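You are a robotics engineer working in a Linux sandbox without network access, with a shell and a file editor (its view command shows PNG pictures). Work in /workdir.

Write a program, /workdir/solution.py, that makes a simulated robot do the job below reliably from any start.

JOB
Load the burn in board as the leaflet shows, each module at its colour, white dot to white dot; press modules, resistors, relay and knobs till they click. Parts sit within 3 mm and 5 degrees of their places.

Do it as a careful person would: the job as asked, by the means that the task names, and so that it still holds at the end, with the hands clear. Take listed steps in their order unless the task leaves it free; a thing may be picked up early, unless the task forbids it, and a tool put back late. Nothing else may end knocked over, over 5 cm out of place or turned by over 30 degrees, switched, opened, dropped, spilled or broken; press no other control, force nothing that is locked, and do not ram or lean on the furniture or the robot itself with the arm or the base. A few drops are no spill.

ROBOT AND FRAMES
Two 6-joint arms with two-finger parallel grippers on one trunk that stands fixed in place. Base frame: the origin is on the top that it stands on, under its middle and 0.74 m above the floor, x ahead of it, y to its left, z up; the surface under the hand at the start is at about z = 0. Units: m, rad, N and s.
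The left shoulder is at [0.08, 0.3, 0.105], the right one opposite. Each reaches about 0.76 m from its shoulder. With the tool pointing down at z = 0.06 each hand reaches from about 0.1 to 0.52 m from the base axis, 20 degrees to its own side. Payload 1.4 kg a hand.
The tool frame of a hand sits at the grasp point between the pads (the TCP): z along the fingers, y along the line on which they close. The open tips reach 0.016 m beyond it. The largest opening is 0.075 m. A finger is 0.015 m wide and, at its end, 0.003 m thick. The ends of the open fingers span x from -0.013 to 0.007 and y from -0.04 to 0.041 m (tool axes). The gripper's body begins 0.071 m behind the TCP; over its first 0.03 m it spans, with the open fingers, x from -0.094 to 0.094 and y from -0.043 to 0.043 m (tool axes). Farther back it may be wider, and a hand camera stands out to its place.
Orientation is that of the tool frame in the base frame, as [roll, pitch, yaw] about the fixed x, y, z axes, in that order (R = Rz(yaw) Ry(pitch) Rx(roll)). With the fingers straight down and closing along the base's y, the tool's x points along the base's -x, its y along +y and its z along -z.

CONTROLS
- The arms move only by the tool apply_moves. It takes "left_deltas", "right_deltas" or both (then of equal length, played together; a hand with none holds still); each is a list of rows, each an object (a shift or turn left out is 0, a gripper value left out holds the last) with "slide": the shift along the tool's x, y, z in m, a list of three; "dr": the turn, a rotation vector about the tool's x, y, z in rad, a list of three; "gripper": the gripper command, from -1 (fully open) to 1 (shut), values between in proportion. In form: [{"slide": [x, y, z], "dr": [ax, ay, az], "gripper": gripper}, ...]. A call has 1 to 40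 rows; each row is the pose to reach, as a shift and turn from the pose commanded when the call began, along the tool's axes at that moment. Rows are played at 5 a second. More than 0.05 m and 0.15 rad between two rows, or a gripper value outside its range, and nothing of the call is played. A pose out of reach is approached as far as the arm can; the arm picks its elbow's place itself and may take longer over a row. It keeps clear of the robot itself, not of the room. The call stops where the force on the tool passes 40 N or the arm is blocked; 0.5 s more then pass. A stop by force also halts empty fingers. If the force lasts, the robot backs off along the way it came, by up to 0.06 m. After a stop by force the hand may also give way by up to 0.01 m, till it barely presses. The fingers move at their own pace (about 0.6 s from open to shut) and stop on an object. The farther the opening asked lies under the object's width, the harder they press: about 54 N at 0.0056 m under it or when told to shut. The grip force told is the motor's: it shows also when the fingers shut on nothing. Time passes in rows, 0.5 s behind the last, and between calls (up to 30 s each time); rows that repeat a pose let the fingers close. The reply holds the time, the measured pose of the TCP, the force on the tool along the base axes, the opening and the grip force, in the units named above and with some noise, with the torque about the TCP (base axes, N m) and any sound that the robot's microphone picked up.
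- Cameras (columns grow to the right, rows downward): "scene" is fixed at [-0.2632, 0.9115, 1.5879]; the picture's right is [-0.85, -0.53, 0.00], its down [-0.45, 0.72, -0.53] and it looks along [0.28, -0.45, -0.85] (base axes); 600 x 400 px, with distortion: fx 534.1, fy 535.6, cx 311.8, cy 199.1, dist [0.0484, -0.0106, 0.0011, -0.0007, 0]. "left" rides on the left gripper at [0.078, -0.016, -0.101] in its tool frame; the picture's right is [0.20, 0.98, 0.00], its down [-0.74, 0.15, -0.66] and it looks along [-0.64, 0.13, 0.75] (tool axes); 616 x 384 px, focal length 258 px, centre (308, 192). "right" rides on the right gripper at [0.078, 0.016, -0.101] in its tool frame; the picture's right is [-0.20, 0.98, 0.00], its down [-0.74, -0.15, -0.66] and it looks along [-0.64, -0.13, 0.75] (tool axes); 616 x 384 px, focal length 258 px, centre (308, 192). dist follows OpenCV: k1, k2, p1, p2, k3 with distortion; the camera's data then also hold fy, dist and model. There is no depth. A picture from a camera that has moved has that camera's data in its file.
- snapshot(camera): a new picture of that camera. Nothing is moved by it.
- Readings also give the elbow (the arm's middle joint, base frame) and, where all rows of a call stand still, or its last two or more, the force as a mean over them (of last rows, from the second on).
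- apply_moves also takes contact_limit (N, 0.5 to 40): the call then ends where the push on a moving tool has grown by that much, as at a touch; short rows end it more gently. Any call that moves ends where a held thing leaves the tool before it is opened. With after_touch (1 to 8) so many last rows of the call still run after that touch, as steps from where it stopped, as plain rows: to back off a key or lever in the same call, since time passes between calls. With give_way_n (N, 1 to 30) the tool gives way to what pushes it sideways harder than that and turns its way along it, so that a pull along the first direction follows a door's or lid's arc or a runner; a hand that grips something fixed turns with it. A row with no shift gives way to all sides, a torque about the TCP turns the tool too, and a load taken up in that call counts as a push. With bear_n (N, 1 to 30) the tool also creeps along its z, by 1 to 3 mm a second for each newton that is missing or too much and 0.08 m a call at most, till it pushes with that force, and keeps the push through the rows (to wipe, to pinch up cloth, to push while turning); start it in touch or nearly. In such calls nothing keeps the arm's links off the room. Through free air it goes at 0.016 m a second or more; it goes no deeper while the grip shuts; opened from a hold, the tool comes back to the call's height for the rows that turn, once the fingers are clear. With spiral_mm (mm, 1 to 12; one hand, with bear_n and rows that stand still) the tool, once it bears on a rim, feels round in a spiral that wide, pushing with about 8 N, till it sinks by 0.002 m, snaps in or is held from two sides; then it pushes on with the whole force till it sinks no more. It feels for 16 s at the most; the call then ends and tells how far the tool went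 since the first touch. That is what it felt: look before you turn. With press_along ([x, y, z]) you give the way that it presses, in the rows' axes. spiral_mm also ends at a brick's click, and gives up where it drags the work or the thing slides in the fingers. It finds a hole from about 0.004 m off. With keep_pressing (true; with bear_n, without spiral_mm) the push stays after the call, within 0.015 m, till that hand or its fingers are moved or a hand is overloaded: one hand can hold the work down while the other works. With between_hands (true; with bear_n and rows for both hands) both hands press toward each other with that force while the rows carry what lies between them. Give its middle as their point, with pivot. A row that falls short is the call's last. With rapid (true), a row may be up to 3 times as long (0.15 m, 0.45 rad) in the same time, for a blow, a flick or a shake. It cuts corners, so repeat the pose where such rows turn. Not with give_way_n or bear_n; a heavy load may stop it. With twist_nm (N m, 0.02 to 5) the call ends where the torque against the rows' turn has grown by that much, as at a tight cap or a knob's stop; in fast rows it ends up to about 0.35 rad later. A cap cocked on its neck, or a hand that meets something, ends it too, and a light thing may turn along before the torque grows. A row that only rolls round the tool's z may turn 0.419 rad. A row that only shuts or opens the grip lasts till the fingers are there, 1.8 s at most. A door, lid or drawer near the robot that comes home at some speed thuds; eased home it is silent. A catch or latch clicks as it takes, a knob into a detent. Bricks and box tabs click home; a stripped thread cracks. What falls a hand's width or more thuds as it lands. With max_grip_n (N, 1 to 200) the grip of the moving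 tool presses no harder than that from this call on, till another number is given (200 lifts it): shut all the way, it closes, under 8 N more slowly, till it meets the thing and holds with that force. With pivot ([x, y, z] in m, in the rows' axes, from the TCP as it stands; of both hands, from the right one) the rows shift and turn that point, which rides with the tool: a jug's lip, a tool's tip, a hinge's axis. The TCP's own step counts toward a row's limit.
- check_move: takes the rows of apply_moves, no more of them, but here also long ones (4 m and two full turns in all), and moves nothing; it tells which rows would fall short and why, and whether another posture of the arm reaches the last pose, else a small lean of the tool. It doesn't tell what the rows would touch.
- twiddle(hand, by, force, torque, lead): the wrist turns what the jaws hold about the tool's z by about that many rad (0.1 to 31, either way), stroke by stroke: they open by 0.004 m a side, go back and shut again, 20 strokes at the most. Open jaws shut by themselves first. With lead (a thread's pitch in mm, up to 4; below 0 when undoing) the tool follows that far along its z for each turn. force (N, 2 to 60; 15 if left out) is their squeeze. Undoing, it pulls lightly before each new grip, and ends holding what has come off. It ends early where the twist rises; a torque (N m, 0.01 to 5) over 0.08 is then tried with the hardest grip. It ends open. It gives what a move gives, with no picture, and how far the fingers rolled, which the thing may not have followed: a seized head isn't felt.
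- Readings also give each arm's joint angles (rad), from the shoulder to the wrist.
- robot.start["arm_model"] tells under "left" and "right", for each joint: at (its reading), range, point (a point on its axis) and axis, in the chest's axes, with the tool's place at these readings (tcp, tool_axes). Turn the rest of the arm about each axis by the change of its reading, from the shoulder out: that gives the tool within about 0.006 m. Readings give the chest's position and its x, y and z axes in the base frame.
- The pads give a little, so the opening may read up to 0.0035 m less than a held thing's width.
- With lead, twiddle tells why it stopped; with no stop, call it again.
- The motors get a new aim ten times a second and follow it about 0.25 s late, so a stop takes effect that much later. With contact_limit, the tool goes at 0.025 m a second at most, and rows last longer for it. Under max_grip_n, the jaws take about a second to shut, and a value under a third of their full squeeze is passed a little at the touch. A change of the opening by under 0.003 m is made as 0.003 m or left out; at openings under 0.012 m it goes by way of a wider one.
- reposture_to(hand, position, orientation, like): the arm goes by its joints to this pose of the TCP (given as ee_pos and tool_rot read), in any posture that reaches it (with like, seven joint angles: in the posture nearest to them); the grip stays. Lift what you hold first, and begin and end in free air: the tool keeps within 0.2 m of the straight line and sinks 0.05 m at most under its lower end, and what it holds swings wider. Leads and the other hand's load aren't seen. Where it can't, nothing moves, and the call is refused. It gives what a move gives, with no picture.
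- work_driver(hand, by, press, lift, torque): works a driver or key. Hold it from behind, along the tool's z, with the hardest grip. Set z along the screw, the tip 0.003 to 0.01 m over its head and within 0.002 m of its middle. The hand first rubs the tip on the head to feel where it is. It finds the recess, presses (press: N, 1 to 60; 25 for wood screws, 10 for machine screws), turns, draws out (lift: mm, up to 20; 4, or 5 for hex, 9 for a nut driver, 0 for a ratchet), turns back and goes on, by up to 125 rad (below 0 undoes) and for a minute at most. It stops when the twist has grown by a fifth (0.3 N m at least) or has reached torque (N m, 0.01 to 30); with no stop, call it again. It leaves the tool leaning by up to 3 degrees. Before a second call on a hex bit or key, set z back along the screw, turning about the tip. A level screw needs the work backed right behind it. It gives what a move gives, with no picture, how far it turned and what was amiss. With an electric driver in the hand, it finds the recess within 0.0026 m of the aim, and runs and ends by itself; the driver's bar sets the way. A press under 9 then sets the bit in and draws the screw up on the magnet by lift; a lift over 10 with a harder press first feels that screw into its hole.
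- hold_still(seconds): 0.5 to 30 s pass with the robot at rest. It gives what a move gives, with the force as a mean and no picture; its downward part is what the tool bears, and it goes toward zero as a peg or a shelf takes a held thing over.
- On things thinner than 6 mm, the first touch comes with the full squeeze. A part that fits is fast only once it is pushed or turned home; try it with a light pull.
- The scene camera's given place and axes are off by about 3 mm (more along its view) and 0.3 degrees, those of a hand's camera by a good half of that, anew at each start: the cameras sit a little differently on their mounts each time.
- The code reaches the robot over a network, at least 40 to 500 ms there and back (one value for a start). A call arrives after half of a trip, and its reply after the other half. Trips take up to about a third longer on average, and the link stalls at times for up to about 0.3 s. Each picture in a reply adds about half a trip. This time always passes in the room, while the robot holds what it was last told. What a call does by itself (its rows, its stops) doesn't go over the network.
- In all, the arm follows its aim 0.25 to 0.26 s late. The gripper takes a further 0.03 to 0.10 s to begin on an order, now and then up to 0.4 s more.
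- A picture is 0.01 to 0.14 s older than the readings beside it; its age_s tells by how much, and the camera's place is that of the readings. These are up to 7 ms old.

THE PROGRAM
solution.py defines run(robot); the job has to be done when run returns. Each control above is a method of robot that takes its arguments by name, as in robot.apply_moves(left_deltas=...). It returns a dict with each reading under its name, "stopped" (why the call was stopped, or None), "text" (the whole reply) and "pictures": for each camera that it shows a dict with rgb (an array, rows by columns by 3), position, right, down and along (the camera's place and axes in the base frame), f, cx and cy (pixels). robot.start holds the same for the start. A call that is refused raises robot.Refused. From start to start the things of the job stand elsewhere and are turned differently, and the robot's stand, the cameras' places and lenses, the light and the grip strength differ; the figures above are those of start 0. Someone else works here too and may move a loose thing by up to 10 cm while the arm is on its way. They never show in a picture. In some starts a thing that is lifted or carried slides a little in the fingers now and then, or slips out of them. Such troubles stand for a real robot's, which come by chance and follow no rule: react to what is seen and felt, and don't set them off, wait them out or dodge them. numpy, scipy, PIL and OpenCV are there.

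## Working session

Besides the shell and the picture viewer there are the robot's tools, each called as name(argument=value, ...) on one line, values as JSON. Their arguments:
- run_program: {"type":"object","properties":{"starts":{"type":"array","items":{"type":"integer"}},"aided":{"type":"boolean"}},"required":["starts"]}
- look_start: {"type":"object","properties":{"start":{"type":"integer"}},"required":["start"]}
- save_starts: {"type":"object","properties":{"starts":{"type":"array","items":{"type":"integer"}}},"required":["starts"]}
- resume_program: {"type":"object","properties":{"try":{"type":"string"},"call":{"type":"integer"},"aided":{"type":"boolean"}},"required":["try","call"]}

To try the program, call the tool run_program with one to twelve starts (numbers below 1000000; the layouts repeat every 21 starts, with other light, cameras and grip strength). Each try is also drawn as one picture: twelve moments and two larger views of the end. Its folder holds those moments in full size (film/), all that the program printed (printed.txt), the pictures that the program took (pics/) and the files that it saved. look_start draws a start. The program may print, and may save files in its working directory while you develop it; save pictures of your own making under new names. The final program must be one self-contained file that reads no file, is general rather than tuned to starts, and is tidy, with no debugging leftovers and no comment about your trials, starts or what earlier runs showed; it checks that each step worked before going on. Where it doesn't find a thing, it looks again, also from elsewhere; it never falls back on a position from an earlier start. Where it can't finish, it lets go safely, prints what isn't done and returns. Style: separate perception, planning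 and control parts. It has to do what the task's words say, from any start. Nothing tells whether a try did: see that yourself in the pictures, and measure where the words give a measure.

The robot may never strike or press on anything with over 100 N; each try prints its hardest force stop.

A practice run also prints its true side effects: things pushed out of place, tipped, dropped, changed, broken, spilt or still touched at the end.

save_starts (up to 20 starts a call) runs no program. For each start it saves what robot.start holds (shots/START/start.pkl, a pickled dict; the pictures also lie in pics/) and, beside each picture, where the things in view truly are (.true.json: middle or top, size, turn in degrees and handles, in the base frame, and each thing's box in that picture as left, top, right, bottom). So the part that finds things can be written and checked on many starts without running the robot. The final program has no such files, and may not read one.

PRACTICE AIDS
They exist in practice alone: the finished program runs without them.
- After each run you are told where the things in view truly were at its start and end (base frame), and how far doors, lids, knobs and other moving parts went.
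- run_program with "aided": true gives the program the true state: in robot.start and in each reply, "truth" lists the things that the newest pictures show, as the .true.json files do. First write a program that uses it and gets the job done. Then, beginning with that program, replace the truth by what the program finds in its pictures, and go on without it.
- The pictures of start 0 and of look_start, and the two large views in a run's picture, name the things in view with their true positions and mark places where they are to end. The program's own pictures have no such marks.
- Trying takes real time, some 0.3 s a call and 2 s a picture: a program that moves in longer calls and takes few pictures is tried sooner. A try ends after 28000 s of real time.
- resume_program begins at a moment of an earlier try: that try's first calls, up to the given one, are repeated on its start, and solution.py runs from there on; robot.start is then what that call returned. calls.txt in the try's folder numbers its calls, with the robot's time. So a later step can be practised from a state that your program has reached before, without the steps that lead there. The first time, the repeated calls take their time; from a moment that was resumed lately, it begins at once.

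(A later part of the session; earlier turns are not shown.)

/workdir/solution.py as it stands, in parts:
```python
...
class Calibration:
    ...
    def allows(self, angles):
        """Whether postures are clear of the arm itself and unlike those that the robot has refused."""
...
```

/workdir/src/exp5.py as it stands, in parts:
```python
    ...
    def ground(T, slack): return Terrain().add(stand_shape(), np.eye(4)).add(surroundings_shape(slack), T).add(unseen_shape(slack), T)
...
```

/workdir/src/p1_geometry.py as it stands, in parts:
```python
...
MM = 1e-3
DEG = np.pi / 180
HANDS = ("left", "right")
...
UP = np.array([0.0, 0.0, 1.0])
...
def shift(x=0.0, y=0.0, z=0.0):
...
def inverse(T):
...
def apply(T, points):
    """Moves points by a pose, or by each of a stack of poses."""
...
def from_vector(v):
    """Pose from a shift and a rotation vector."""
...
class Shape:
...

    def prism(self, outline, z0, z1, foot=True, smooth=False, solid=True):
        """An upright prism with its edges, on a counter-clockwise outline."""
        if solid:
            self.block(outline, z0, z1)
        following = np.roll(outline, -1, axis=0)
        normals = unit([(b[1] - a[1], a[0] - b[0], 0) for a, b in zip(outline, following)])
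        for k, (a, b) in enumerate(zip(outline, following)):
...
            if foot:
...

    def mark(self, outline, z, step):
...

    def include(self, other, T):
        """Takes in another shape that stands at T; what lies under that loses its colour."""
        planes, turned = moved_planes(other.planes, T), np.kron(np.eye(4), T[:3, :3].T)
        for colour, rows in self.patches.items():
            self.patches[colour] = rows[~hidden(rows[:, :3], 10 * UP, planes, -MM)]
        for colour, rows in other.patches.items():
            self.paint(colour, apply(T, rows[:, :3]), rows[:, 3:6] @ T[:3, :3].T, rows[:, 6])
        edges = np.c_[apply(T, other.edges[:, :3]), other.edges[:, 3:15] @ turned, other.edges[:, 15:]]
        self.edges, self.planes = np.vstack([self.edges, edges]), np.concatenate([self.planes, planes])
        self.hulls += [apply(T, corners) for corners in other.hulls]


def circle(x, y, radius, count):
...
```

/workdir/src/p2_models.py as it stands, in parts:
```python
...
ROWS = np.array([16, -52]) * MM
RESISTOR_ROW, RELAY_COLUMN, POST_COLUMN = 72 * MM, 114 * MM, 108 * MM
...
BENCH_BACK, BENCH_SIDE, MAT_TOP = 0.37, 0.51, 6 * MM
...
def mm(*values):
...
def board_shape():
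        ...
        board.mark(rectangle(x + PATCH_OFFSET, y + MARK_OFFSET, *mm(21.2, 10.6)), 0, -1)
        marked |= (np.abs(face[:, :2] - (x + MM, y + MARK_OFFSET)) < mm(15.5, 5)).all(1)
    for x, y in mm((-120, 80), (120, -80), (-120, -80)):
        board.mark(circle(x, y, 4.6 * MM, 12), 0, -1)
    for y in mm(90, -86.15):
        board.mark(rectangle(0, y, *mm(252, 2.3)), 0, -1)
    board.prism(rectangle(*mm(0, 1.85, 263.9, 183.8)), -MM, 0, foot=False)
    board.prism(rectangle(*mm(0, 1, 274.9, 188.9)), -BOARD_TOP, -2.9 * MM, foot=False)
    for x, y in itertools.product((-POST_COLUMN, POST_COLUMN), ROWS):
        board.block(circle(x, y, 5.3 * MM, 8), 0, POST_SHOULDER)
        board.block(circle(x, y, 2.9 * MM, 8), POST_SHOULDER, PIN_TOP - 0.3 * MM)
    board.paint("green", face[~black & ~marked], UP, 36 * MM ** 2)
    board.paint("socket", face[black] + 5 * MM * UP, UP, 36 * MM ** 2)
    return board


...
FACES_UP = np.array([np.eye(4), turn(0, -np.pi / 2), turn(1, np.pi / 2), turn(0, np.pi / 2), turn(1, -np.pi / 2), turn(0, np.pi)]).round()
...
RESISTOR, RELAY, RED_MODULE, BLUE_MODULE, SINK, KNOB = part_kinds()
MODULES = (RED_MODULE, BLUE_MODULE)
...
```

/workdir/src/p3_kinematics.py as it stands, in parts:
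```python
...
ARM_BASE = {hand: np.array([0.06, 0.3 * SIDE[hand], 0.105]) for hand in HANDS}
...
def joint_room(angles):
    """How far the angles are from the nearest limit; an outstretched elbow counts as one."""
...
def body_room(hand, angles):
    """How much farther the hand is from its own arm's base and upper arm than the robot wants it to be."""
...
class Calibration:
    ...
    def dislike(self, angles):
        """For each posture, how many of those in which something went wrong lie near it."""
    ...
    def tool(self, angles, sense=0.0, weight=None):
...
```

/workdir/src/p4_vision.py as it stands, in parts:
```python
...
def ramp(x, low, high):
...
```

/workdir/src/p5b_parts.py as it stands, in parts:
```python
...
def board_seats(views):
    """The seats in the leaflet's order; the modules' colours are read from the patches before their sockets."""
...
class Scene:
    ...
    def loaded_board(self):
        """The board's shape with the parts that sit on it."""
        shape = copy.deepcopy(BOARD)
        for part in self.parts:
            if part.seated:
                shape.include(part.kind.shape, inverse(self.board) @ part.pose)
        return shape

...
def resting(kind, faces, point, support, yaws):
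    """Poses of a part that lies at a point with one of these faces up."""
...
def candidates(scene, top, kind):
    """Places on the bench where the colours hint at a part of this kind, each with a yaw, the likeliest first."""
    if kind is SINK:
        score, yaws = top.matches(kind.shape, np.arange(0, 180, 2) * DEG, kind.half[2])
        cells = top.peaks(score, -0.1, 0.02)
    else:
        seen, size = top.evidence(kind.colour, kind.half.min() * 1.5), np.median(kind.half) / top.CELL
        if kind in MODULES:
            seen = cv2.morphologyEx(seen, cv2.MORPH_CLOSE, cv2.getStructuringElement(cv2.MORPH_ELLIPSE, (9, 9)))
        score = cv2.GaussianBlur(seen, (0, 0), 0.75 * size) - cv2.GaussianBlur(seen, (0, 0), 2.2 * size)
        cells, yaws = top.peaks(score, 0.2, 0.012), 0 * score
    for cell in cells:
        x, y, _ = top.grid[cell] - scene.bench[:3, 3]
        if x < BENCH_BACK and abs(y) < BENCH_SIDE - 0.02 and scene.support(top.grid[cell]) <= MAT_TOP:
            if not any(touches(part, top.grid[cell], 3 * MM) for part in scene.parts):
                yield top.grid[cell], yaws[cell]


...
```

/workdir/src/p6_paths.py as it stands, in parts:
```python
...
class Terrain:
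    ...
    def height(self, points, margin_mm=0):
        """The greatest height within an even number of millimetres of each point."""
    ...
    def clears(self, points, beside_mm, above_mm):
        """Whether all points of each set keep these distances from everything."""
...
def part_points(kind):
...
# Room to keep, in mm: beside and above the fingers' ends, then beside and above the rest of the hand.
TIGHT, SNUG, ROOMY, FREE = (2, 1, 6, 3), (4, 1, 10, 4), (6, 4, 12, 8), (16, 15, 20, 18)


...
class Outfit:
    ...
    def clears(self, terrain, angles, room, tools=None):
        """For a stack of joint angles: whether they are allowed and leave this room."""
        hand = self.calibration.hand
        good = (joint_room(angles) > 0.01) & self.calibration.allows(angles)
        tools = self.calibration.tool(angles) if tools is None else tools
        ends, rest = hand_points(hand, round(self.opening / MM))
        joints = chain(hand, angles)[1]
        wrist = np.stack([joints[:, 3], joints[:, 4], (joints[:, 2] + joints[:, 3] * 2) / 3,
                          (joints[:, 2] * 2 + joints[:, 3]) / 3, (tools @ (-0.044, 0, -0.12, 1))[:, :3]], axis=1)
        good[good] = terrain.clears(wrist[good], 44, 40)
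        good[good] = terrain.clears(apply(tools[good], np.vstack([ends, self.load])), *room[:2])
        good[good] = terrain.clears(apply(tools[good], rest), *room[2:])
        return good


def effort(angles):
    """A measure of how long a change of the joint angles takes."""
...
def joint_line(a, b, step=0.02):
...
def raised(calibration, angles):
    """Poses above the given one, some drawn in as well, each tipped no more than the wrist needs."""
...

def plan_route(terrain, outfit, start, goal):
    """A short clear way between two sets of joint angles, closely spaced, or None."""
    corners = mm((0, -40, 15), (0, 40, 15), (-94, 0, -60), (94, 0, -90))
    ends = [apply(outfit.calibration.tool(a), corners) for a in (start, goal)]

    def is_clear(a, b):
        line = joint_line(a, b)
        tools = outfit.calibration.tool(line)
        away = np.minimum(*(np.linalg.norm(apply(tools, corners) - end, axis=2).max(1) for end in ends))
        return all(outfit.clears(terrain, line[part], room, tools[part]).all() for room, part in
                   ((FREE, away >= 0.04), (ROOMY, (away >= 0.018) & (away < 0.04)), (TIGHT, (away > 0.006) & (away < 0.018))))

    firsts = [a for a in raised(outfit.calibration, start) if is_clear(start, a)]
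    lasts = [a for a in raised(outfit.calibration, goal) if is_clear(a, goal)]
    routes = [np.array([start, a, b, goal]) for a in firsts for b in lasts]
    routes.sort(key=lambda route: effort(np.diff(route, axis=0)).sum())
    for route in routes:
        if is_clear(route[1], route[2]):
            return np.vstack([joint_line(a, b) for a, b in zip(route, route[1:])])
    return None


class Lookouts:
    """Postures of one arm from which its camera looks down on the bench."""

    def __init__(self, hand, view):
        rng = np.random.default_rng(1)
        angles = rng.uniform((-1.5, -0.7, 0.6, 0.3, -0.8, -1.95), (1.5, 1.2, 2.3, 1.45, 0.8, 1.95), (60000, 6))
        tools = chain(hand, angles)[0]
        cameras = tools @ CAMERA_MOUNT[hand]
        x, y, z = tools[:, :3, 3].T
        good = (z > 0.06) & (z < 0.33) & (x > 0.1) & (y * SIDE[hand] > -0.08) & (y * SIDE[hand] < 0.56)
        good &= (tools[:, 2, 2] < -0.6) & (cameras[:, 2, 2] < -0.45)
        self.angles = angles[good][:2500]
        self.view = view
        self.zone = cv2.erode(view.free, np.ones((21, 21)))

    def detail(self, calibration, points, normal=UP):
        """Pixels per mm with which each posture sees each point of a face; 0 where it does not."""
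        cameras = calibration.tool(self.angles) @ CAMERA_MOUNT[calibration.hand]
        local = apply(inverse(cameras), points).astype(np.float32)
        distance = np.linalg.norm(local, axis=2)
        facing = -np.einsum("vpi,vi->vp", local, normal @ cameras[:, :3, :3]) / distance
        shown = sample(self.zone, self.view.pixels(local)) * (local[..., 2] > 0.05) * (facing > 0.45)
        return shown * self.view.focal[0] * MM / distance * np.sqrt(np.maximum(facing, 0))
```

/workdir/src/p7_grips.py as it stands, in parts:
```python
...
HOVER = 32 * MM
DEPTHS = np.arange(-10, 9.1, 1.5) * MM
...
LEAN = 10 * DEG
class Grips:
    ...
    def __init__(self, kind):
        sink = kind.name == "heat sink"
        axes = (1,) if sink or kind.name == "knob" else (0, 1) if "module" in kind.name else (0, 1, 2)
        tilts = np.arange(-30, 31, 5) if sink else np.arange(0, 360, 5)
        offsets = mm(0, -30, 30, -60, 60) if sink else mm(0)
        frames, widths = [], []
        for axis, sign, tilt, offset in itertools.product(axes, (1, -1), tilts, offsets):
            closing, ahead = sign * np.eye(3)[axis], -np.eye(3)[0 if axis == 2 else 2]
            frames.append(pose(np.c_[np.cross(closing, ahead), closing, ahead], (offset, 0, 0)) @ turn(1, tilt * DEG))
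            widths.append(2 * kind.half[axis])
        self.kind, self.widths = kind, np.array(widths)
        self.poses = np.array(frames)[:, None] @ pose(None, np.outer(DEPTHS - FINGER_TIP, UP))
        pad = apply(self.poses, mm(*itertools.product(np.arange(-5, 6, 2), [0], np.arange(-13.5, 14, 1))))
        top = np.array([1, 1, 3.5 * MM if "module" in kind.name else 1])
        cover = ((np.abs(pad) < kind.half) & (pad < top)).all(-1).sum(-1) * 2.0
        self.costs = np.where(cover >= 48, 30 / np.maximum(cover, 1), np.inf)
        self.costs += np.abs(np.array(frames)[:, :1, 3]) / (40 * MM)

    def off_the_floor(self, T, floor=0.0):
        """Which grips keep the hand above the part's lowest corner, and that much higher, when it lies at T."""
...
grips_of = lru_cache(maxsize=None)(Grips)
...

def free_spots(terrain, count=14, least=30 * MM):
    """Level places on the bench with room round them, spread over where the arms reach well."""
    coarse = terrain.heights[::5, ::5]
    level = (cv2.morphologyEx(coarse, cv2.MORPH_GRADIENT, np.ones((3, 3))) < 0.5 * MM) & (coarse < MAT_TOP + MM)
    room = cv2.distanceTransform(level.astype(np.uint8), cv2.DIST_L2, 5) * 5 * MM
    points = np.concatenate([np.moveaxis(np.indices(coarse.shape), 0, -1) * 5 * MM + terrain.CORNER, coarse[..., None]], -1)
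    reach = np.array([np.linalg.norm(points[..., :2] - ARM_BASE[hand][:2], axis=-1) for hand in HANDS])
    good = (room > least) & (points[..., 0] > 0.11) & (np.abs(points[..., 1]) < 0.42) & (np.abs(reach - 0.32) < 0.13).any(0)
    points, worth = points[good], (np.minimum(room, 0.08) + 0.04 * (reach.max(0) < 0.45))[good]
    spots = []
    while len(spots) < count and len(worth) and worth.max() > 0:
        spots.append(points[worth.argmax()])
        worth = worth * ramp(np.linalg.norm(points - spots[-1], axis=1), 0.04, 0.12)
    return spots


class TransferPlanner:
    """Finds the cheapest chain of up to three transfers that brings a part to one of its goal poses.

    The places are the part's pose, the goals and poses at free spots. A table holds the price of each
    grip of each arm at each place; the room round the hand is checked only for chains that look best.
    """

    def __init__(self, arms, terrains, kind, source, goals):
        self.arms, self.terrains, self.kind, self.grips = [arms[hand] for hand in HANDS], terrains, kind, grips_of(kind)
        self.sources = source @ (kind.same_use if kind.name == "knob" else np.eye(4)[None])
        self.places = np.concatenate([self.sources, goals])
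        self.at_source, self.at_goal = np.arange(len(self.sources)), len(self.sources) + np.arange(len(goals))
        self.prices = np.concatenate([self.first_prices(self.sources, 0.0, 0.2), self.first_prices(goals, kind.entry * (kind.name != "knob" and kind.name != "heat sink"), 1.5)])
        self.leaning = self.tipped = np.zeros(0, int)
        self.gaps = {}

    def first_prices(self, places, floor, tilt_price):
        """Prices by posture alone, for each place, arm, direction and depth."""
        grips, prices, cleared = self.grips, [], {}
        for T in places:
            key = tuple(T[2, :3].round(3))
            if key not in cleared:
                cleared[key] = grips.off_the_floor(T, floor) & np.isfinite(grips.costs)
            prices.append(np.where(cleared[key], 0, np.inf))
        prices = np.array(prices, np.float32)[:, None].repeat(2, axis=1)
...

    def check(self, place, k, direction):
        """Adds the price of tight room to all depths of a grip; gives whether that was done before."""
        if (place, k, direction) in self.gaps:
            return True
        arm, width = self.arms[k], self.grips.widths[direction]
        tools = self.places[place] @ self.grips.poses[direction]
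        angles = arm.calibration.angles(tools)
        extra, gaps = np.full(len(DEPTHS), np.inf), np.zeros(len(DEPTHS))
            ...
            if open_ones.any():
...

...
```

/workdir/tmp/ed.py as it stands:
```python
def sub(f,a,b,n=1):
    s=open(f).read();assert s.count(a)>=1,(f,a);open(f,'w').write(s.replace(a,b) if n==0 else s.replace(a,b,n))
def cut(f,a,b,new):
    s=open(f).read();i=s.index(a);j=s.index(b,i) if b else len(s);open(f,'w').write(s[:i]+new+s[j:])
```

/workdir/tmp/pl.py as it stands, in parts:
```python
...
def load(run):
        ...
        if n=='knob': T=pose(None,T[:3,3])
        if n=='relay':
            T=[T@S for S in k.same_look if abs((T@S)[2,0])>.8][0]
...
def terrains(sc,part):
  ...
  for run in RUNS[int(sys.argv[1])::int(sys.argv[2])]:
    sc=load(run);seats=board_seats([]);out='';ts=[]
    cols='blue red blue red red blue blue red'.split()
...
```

```bash
cd /workdir; PYTHONPATH=tmp python - <<'E'
from ed import *
f='src/p1_geometry.py'
sub(f,'def include(self, other, T):','def include(self, other, T, with_edges):')
sub(f,'''        self.edges, self.planes = np.vstack([self.edges, edges]), np.concatenate([self.planes, planes])
''','''        self.edges = np.vstack([self.edges, edges]) if with_edges else self.edges
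        self.planes = np.concatenate([self.planes, planes])
''')
sub(f,'''            self.line((*a, z1), (*b, z1), normals[k], UP)
            if foot:
                self.line((*a, z0), (*b, z0), normals[k], -UP)
            self.line((*a, z0), (*a, z1), normals[k], normals[k - 1], smooth=smooth)''','''            if top:
                self.line((*a, z1), (*b, z1), normals[k], UP)
            if foot:
                self.line((*a, z0), (*b, z0), normals[k], -UP)
            self.line((*a, z0), (*a, z1), normals[k], normals[k - 1], smooth=smooth)''')
sub(f,'z0, z1, foot=True,','z0, z1, top=True, foot=True,')
f='src/p2_models.py'
sub(f,'''    for x, y in itertools.product((-POST_COLUMN, POST_COLUMN), ROWS):
''','''    board.spacing = 1.5 * MM
    for x, y in itertools.product((-POST_COLUMN, POST_COLUMN), ROWS):
        board.prism(circle(x, y, 2.95 * MM, 16), *mm(26, 35.5), top=False, foot=False, smooth=True, solid=False)
''')
f='src/p5b_parts.py'
sub(f,'''        """The board's shape with the parts that sit on it."""''','''        """The board's shape with the parts that sit on it; the heat sinks have play, so their edges don't count."""''')
sub(f,'inverse(self.board) @ part.pose)\n        return shape','inverse(self.board) @ part.pose, part.kind is not SINK)\n        return shape')
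# ---- p6
f='src/p6_paths.py'
sub(f,'''TIGHT, SNUG, ROOMY, FREE = (2, 1, 6, 3), (4, 1, 10, 4), (6, 4, 12, 8), (16, 15, 20, 18)
''','''GRAZING, TIGHT, ROOMY, FREE = (0, 0.3, 2, 0), (2, 1, 6, 3), (6, 4, 12, 8), (16, 15, 20, 18)
# The room that a route keeps from some distance after its start and before its end; the second will do at a pinch.
ROUTE_ROOMS = (((0.006, TIGHT), (0.018, ROOMY), (0.04, FREE)), ((0.02, TIGHT), (0.06, ROOMY)))
LOWEST_FLIGHT = 38 * MM
''')
sub(f,'self.calibration.allows(angles)','(body_room(hand, angles) > 0)')
cut(f,'def plan_route','class Lookouts','''def plan_route(terrain, outfit, start, goal):
    """A short clear way between two sets of joint angles, closely spaced, or None."""
    calibration, corners = outfit.calibration, mm((0, -40, 15), (0, 40, 15), (-94, 0, -60), (94, 0, -90))
    ends = [apply(calibration.tool(a), corners) for a in (start, goal)]
    lowest = np.vstack([mm((0, 0, 15)), outfit.load])

    def is_clear(a, b, rooms):
        line = joint_line(a, b)
        tools = calibration.tool(line)
        away = np.minimum(*(np.linalg.norm(apply(tools, corners) - end, axis=2).max(1) for end in ends))
        zone = np.searchsorted([distance for distance, _ in rooms], away) - 1
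        return ((apply(tools[away > 0.06], lowest)[..., 2] > LOWEST_FLIGHT).all()
                and all(outfit.clears(terrain, line[zone == k], room, tools[zone == k]).all() for k, (_, room) in enumerate(rooms)))

    def price(route):
        return effort(np.diff(route, axis=0)).sum() + calibration.dislike(np.linspace(route[1:-2], route[2:-1], 12)).mean() * 10

    if not np.isfinite(goal).all():
        return None
    for rooms in ROUTE_ROOMS:
        firsts = [a for a in raised(calibration, start) if is_clear(start, a, rooms)]
        lasts = [b for b in raised(calibration, goal) if is_clear(b, goal, rooms)]
        routes = [np.array([start, a, b, goal]) for a in firsts for b in lasts]
        routes += [np.array([start, a, np.r_[(a[0] + b[0]) / 2, via, 0, (a[5] + b[5]) / 2], b, goal])
                   for a in firsts[::2] for b in lasts[::2] for via in ((0.1, 1.2, 1.2), (-0.4, 1.8, 1.2))]
        for route in sorted(routes, key=price):
            if all(is_clear(a, b, rooms) for a, b in zip(route[1:-2], route[2:-1])):
                return np.vstack([joint_line(a, b) for a, b in zip(route, route[1:])])
    return None


''')
# ---- p7
f='src/p7_grips.py'
sub(f,'sink = kind.name == "heat sink"','sink = kind is SINK');sub(f,'kind.name == "knob"','kind is KNOB',0);sub(f,'"module" in kind.name','kind in MODULES',0)
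cut(f,'def free_spots','    def check(self','''def free_spots(terrain, count=14, least=30 * MM):
    """Level places on the bench with room round them, spread over where the arms reach well."""
    coarse = terrain.heights[::5, ::5]
    level = (cv2.morphologyEx(coarse, cv2.MORPH_GRADIENT, np.ones((3, 3))) < 0.5 * MM) & (coarse < MAT_TOP + MM)
    room = cv2.distanceTransform(level.astype(np.uint8), cv2.DIST_L2, 5) * 5 * MM
    points = np.concatenate([np.moveaxis(np.indices(coarse.shape), 0, -1) * 5 * MM + terrain.CORNER, coarse[..., None]], -1)
    reach = np.array([np.linalg.norm(points[..., :2] - ARM_BASE[hand][:2], axis=-1) for hand in HANDS])
    good = (room > least) & (points[..., 0] > 0.15) & (np.abs(points[..., 1]) < 0.42) & (np.abs(reach - 0.34) < 0.11).any(0)
    points, worth = points[good], (np.minimum(room, 0.08) + 0.04 * (reach.max(0) < 0.45))[good]
    spots = []
    while len(spots) < count and len(worth) and worth.max() > 0:
        spots.append(points[worth.argmax()])
        worth = worth * ramp(np.linalg.norm(points - spots[-1], axis=1), 0.04, 0.12)
    return spots


def spare_places(ground, kind, faces):
    """Poses at the free spots in which a part lies clear of everything, one row for each of these ways up."""
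    yaws = np.arange(0, 360, 30) * DEG
    spots = [resting(kind, faces, spot, spot[2], yaws) for spot in free_spots(ground)]
    places = np.reshape(spots, (len(spots), len(faces), len(yaws), 4, 4)).swapaxes(0, 1).reshape(len(faces), -1, 4, 4)
    outline = apply(places, part_points(kind))
    support = outline[..., 2].min(-1)
    flat = (ground.height(outline, 12).max(-1) < support + MM) & (ground.height(outline).min(-1) > support - MM)
    return places[:, flat.all(0)]


def same_side_up(T):
    return FACES_UP[[np.argmax(FACES_UP[:, 2, :3] @ T[2, :3])]]


class TransferPlanner:
    """Finds the cheapest chain of up to three transfers that brings a part to one of its goal poses.

    The places are the part's pose, the goals and poses at free spots. A table holds the price of each
    grip of each arm at each place; the room round the hand is checked only for chains that look best.
    """

    def __init__(self, arms, terrains, kind, source, goals):
        self.arms, self.terrains, self.kind, self.grips = [arms[hand] for hand in HANDS], terrains, kind, grips_of(kind)
        self.sources = source @ (kind.same_use if kind is KNOB else np.eye(4)[None])
        self.places = np.concatenate([self.sources, goals])
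        self.at_source, self.at_goal = np.arange(len(self.sources)), len(self.sources) + np.arange(len(goals))
        self.prices = np.concatenate([self.first_prices(self.sources), self.first_prices(goals, pressing=True)])
        self.leaning = self.tipped = np.zeros(0, int)
        self.gaps = {}

    def first_prices(self, places, pressing=False):
        """Prices by posture alone, for each place, arm, direction and depth."""
        grips, prices, cleared = self.grips, [], {}
        floor = self.kind.entry if pressing and self.kind not in (SINK, KNOB) else 0.0
        for T in places:
            key = tuple(T[2, :3].round(3))
            if key not in cleared:
                cleared[key] = grips.off_the_floor(T, floor) & np.isfinite(grips.costs)
            prices.append(np.where(cleared[key], 0, np.inf))
        prices = np.array(prices, np.float32).reshape(-1, 1, *grips.costs.shape).repeat(2, axis=1)
        place, direction = np.nonzero(np.isfinite(prices[:, 0]).any(-1))
        tools = places[place] @ grips.poses[direction, len(DEPTHS) // 2]
        tilt = np.arccos(np.clip(-tools[:, 2, 2], -1, 1)) / DEG
        tilt_price = np.where(tilt < 42, np.square(tilt / 37) + 3 * ramp(tilt, 20, 42), np.inf) if pressing else np.square(tilt / 100)
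        for k, arm in enumerate(self.arms):
            angles = arm.calibration.angles(tools)
            room = np.minimum(joint_room(angles), joint_room(arm.calibration.angles(shift(z=HOVER) @ tools)) + 0.02)
            clearance = body_room(arm.hand, angles)
            price = tilt_price + 0.4 * ramp(room, 0.2, 0.03) + ramp(clearance, 30 * MM, 0) + 0.8 * arm.calibration.dislike(angles)
            price += 0.02 * np.nan_to_num(np.abs(angles[:, 5])) + 0.15 * ramp(np.nan_to_num(effort(angles - arm.angles)), 0.2, 0.5)
            prices[place, k, direction] += np.where((room > 0.035) & (clearance > 5 * MM), price, np.inf)[:, None]
        return prices

    def add_spots(self):
        """Adds poses at the free spots; a part that is stood up may also be left leaning, to tip the rest itself."""
        up = same_side_up(self.sources[0])[0, 2, :3]
        faces = [face for face in FACES_UP if face[2, 2] > 0.9 or face[2, :3] @ up > 0.9 or up[2] < -0.9]
        leaning = abs(up[2]) < 0.1
        if leaning:
            faces.append(from_vector(np.r_[0, 0, 0, np.cross(up, UP) * LEAN]))
        places = spare_places(self.terrains[None], self.kind, np.array(faces))
        count, first = places.shape[1], len(self.places)
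        self.places = np.concatenate([self.places, *places])
        self.prices = np.concatenate([self.prices, self.first_prices(self.places[first:])])
        if leaning:
            self.leaning, self.tipped = np.arange(len(self.places) - count, len(self.places)), first + np.arange(count)

''')
sub('tmp/pl.py',"board_seats([])","board_seats([])")
sub('tmp/pl.py',"        if n=='relay':","        if n=='resistor' and 0:pass\n        if n=='relay':")
E
(OMP_NUM_THREADS=1 python tmp/pl.py 0 2 > tmp/d0.txt 2>&1 &  OMP_NUM_THREADS=1 python tmp/pl.py 1 2 > tmp/d1.txt 2>&1; wait); cat tmp/d0.txt tmp/d1.txt | cut -c1-400
```

```text
start0  L-40>40L:3.7 LL30>-50L-10>-10:5.5 L-40>-40L30>-50L-10>-10:6.6 L5>5R30>-50R-10>-10:7.0 R-25>-25L30>-50R-10>-10:5.1 L:1.8 L:1.8 L:2.0 LR:3.6 L:1.8 L:1.8 L:1.8 L:1.9 R-15>-15:1.9 R-10>-10:1.7 L:1.7 R:1.5 L-20>-20:2.0 R:1.5 t 11.7 max 3.6
start22  L-10>-10L-40>40L-10>-10:5.4 L-25>-25R-40>40R-10>-10:5.6 L-5>-5L30>-50R-5>-5:5.2 L5>5R-40>40R-5>-5:5.1 RR-40>40R:4.7 L:2.0 L5>5R:3.6 LR:3.4 L-5>-5R:3.4 L:1.8 L:1.9 L-25>-25R:3.6 LR:3.4 R-5>-5:1.5 R:1.5 R15>15:1.9 R30>30R:3.3 R:1.6 R:1.5 t 32.8 max 6.2
start24  L-40>40L-5>-5:3.5 L30>-50L-5>-5:3.5 L-5>-5L30>-50L-10>-10:5.2 L-5>-5L30>-50L-10>-10:5.5 RR-45>35R-10>-10:4.9 L:1.9 L:1.8 L:1.9 L:2.0 L:2.1 L:1.8 L:1.8 L:1.8 L-10>-10:1.8 R-20>-20:1.9 L:1.5 R5>5:1.5 R20>20:2.5 R:1.5 t 8.8 max 2.5
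start27  L-40>40L-10>-10:3.8 L10>10L30>-50R-10>-10:5.6 L-40>40R-15>-15:4.7 R-5>-5R30>-50R-5>-5:5.1 R-40>40R-5>-5:3.2 L:1.9 LR:3.6 R:3.0 LR:3.4 L:1.9 L:2.0 R:1.8 LR:3.4 R-5>-5:1.9 R-20>-20:2.0 R10>10:1.8 R:1.5 R10>10:1.7 R:1.5 t 13.9 max 3.8
start30  L5>5L30>-50L-10>-10:5.3 R-40>40R-15>-15:3.9 L-10>-10R-40>40R-10>-10:5.8 R30>-50R5>5:3.5 R-40>40R:3.2 L:3.1 FAIL(red module 0.56 0.33) LR:3.6 L-5>-5R:3.4 L:1.8 L:1.9 L-20>-20R:3.5 LR:3.4 R-10>-10:1.6 R-5>-5:1.5 L-5>-5:1.5 R-40>-40R-5>-5:3.3 R10>10:1.7 R-15>-15:1.8 t 10.9 max 3.0
start28  L30>-50L-5>-5:3.5 LL35>-45R-10>-10:5.5 L-40>40L5>5:5.0 L-40>-40L35>-45R-10>-10:5.9 R40>-40R:3.2 L:2.0 L:1.9 R:2.8 R:3.4 L:1.8 L:1.8 L:3.0 R:2.3 R:1.5 R:1.5 R:1.5 R:1.5 R:1.5 R:1.5 t 24.7 max 7.3
start33  LL30>-50L-10>-10:5.7 L35>-45R-10>-10:3.7 R-40>40R5>5:3.5 R-10>-10R30>-50R-5>-5:5.7 RR-45>35R:4.7 L:2.0 L-26>-30R:3.8 L0>-5R:3.8 LR:3.4 L:1.8 R:1.9 R:1.8 LR:3.4 R:2.0 R:1.5 R5>5:1.7 R:1.5 R:1.5 R:1.5 t 17.7 max 3.2
start35  L30>-50L-10>-10:4.1 L-40>40R-15>-15:4.0 L-40>40R-15>-15:3.7 L-5>-5L30>-50R-5>-5:5.1 R-40>40R-5>-5:3.9 L:1.9 L:2.2 L-10>-10R:3.5 LR:3.4 FAIL(red module 0.67 0.25) L:1.9 L:2.1 LR:3.4 R-5>-5:1.5 R:1.5 L5>5:1.7 R:1.5 R5>5:1.6 R10>10:1.9 t 9.9 max 1.8
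start38  L-10>-10L30>-50L-10>-10:5.7 L-40>-40L30>-50R-10>-10:5.7 L35>-45R-10>-10:3.8 L30>-50R-5>-5:3.5 R-10>-10L-45>35R-5>-5:4.7 L:1.9 L:2.3 LR:3.4 LR:3.4 L:1.8 L:1.9 L-20>-20R:3.5 LR:3.4 R-5>-5:1.8 R:1.5 L-5>-5:1.5 R:1.5 R10>10:1.8 R:1.5 t 12.9 max 4.6
start40  L10>10L30>-50L-10>-10:5.4 LL30>-50R-15>-15:5.4 L5>5L30>-50R:5.3 R-40>40R-10>-10:4.2 RL40>-40R:4.7 L:4.0 LR:3.6 L5>5R:3.7 LR:3.4 L:1.8 L:1.9 R:1.8 LR:3.4 R-5>-5:1.5 R5>5:1.7 L5>5:1.7 R:1.5 R5>5:1.7 R:1.5 t 32.2 max 8.1
start5  L-5>-5L30>-50L-5>-5:5.1 L-40>40L-10>-10:3.6 L-20>-20L30>-50R-10>-10:5.5 L-20>-20:2.3 L-40>40R:4.4 L:2.3 L:1.8 L:2.0 LR:3.4 L:1.8 L:1.8 L:2.3 L:2.9 R-10>-10:1.7 R-5>-5:1.5 R20>20:2.3 R:1.5 R10>10:1.8 R:1.5 t 16.7 max 5.4
start23  L30>-50L-10>-10:3.6 L5>5L30>-50L-10>-10:5.3 L-5>-5L30>-50R-10>-10:5.2 L-5>-5L30>-50R-5>-5:5.1 R30>-50R-5>-5:3.8 L:2.8 L:2.0 L0>5R:3.5 LR:4.7 L:2.8 L:2.2 L-20>-20R:3.9 R-5>-5:1.5 R:1.5 R10>10:1.8 R:1.7 R10>10:1.7 R:1.5 t 13.8 max 2.6
start25  L30>-50R-10>-10:3.7 L-30>-30L30>-50R-5>-5:5.4 L30>-50R-5>-5:4.7 L-40>40R:4.6 R-40>40R:3.2 L:2.5 LR:3.4 LR:3.4 LR:3.4 L:2.3 L:2.2 L-20>-20R:3.5 R2>10R:5.1 R:1.5 R:1.5 R15>15:2.3 R-25>-25:3.0 R35>35R:4.0 R:1.5 t 14.1 max 3.3
start29  L-5>-5L30>-50L-10>-10:5.2 L-20>-20L30>-50R-10>-10:5.5 L-40>-40L30>-50R-10>-10:5.6 L30>-50R-5>-5:3.5 RR40>-40R:4.7 L:1.9 L-15>-25R:3.9 L-15>-15R:3.5 LR:3.4 L:1.8 L-8>0:1.8 L:2.0 LR:3.4 R-5>-5:1.5 R:1.5 R-20>-20:2.0 R35>35R:3.5 R5>5:1.6 R:1.5 t 14.6 max 2.8
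start31  L5>5L30>-50L-5>-5:5.1 L-40>40L-10>-10:3.6 L-25>-25L30>-50L-10>-10:5.5 L30>-50L-15>-15:4.1 R-45>35R-10>-10:3.4 L:1.8 L:1.8 L:1.9 L:2.2 L-35>-35L:3.7 L:1.8 L:2.2 L:2.1 L-5>-5:1.7 R-10>-10:1.7 L15>15:2.1 R5>5:1.5 R20>20:2.4 FAIL(knob 0.14 -0.27) t 10.0 max 2.4
start32  L5>5L-40>40L-10>-10:5.2 L10>10L-40>40L-10>-10:5.4 L5>5L30>-50R-10>-10:5.3 R-20>-20L30>-50R-10>-10:5.5 R-10>-10L-40>40R5>5:4.8 L:1.8 L:2.2 LR:3.6 L-5>-5R:3.4 L:1.8 L:1.8 L:2.1 L-5>-5R:3.4 R-10>-10:1.6 R-5>-5:1.5 R-20>-20:2.2 R-5>-5:1.5 R10>10:1.7 R:1.5 t 14.2 max 3.9
start34  L-25>-25L-40>40L-10>-10:5.5 FAIL(resistor 0.64 0.22) L5>5L30>-50R-5>-5:5.2 L30>-50R:3.4 R-20>-20R40>-40R:4.8 L:1.9 LR:3.5 R:2.1 LR:3.4 L:1.8 L:1.9 R5>5R:3.4 L-7>0:2.3 R-5>-5:1.5 R5>5:1.7 L10>10:1.7 R:1.5 R5>5:1.6 R:1.5 t 23.7 max 9.5
start37  LL30>-50R-10>-10:5.5 R-20>-20L-40>40R:5.3 L-5>-5L30>-50R:5.1 L-40>40R:4.5 R-35>45R:4.7 L:2.1 L-5>-5R:3.4 L35>35R:3.8 LR:3.4 L:1.8 L:2.6 L-20>-20R:3.5 LR:3.4 R-5>-5:1.6 R:1.5 R:1.5 R5>5:1.8 R:1.5 R:1.5 t 28.2 max 8.3
start39  L5>5L30>-50L-10>-10:5.2 L-40>40L-10>-10:3.7 L-5>-5L30>-50R-10>-10:5.2 L-25>-25L30>-50R-5>-5:5.3 R-40>40R-5>-5:4.0 L:1.8 L-45>-45L:4.6 L-10>-10R:4.3 LR:3.4 L:1.8 L:1.8 R:1.8 LR:3.4 R-5>-5:1.5 R:1.5 L10>10:1.9 R5>5:1.8 R10>10:1.7 R:1.5 t 10.8 max 2.0
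```

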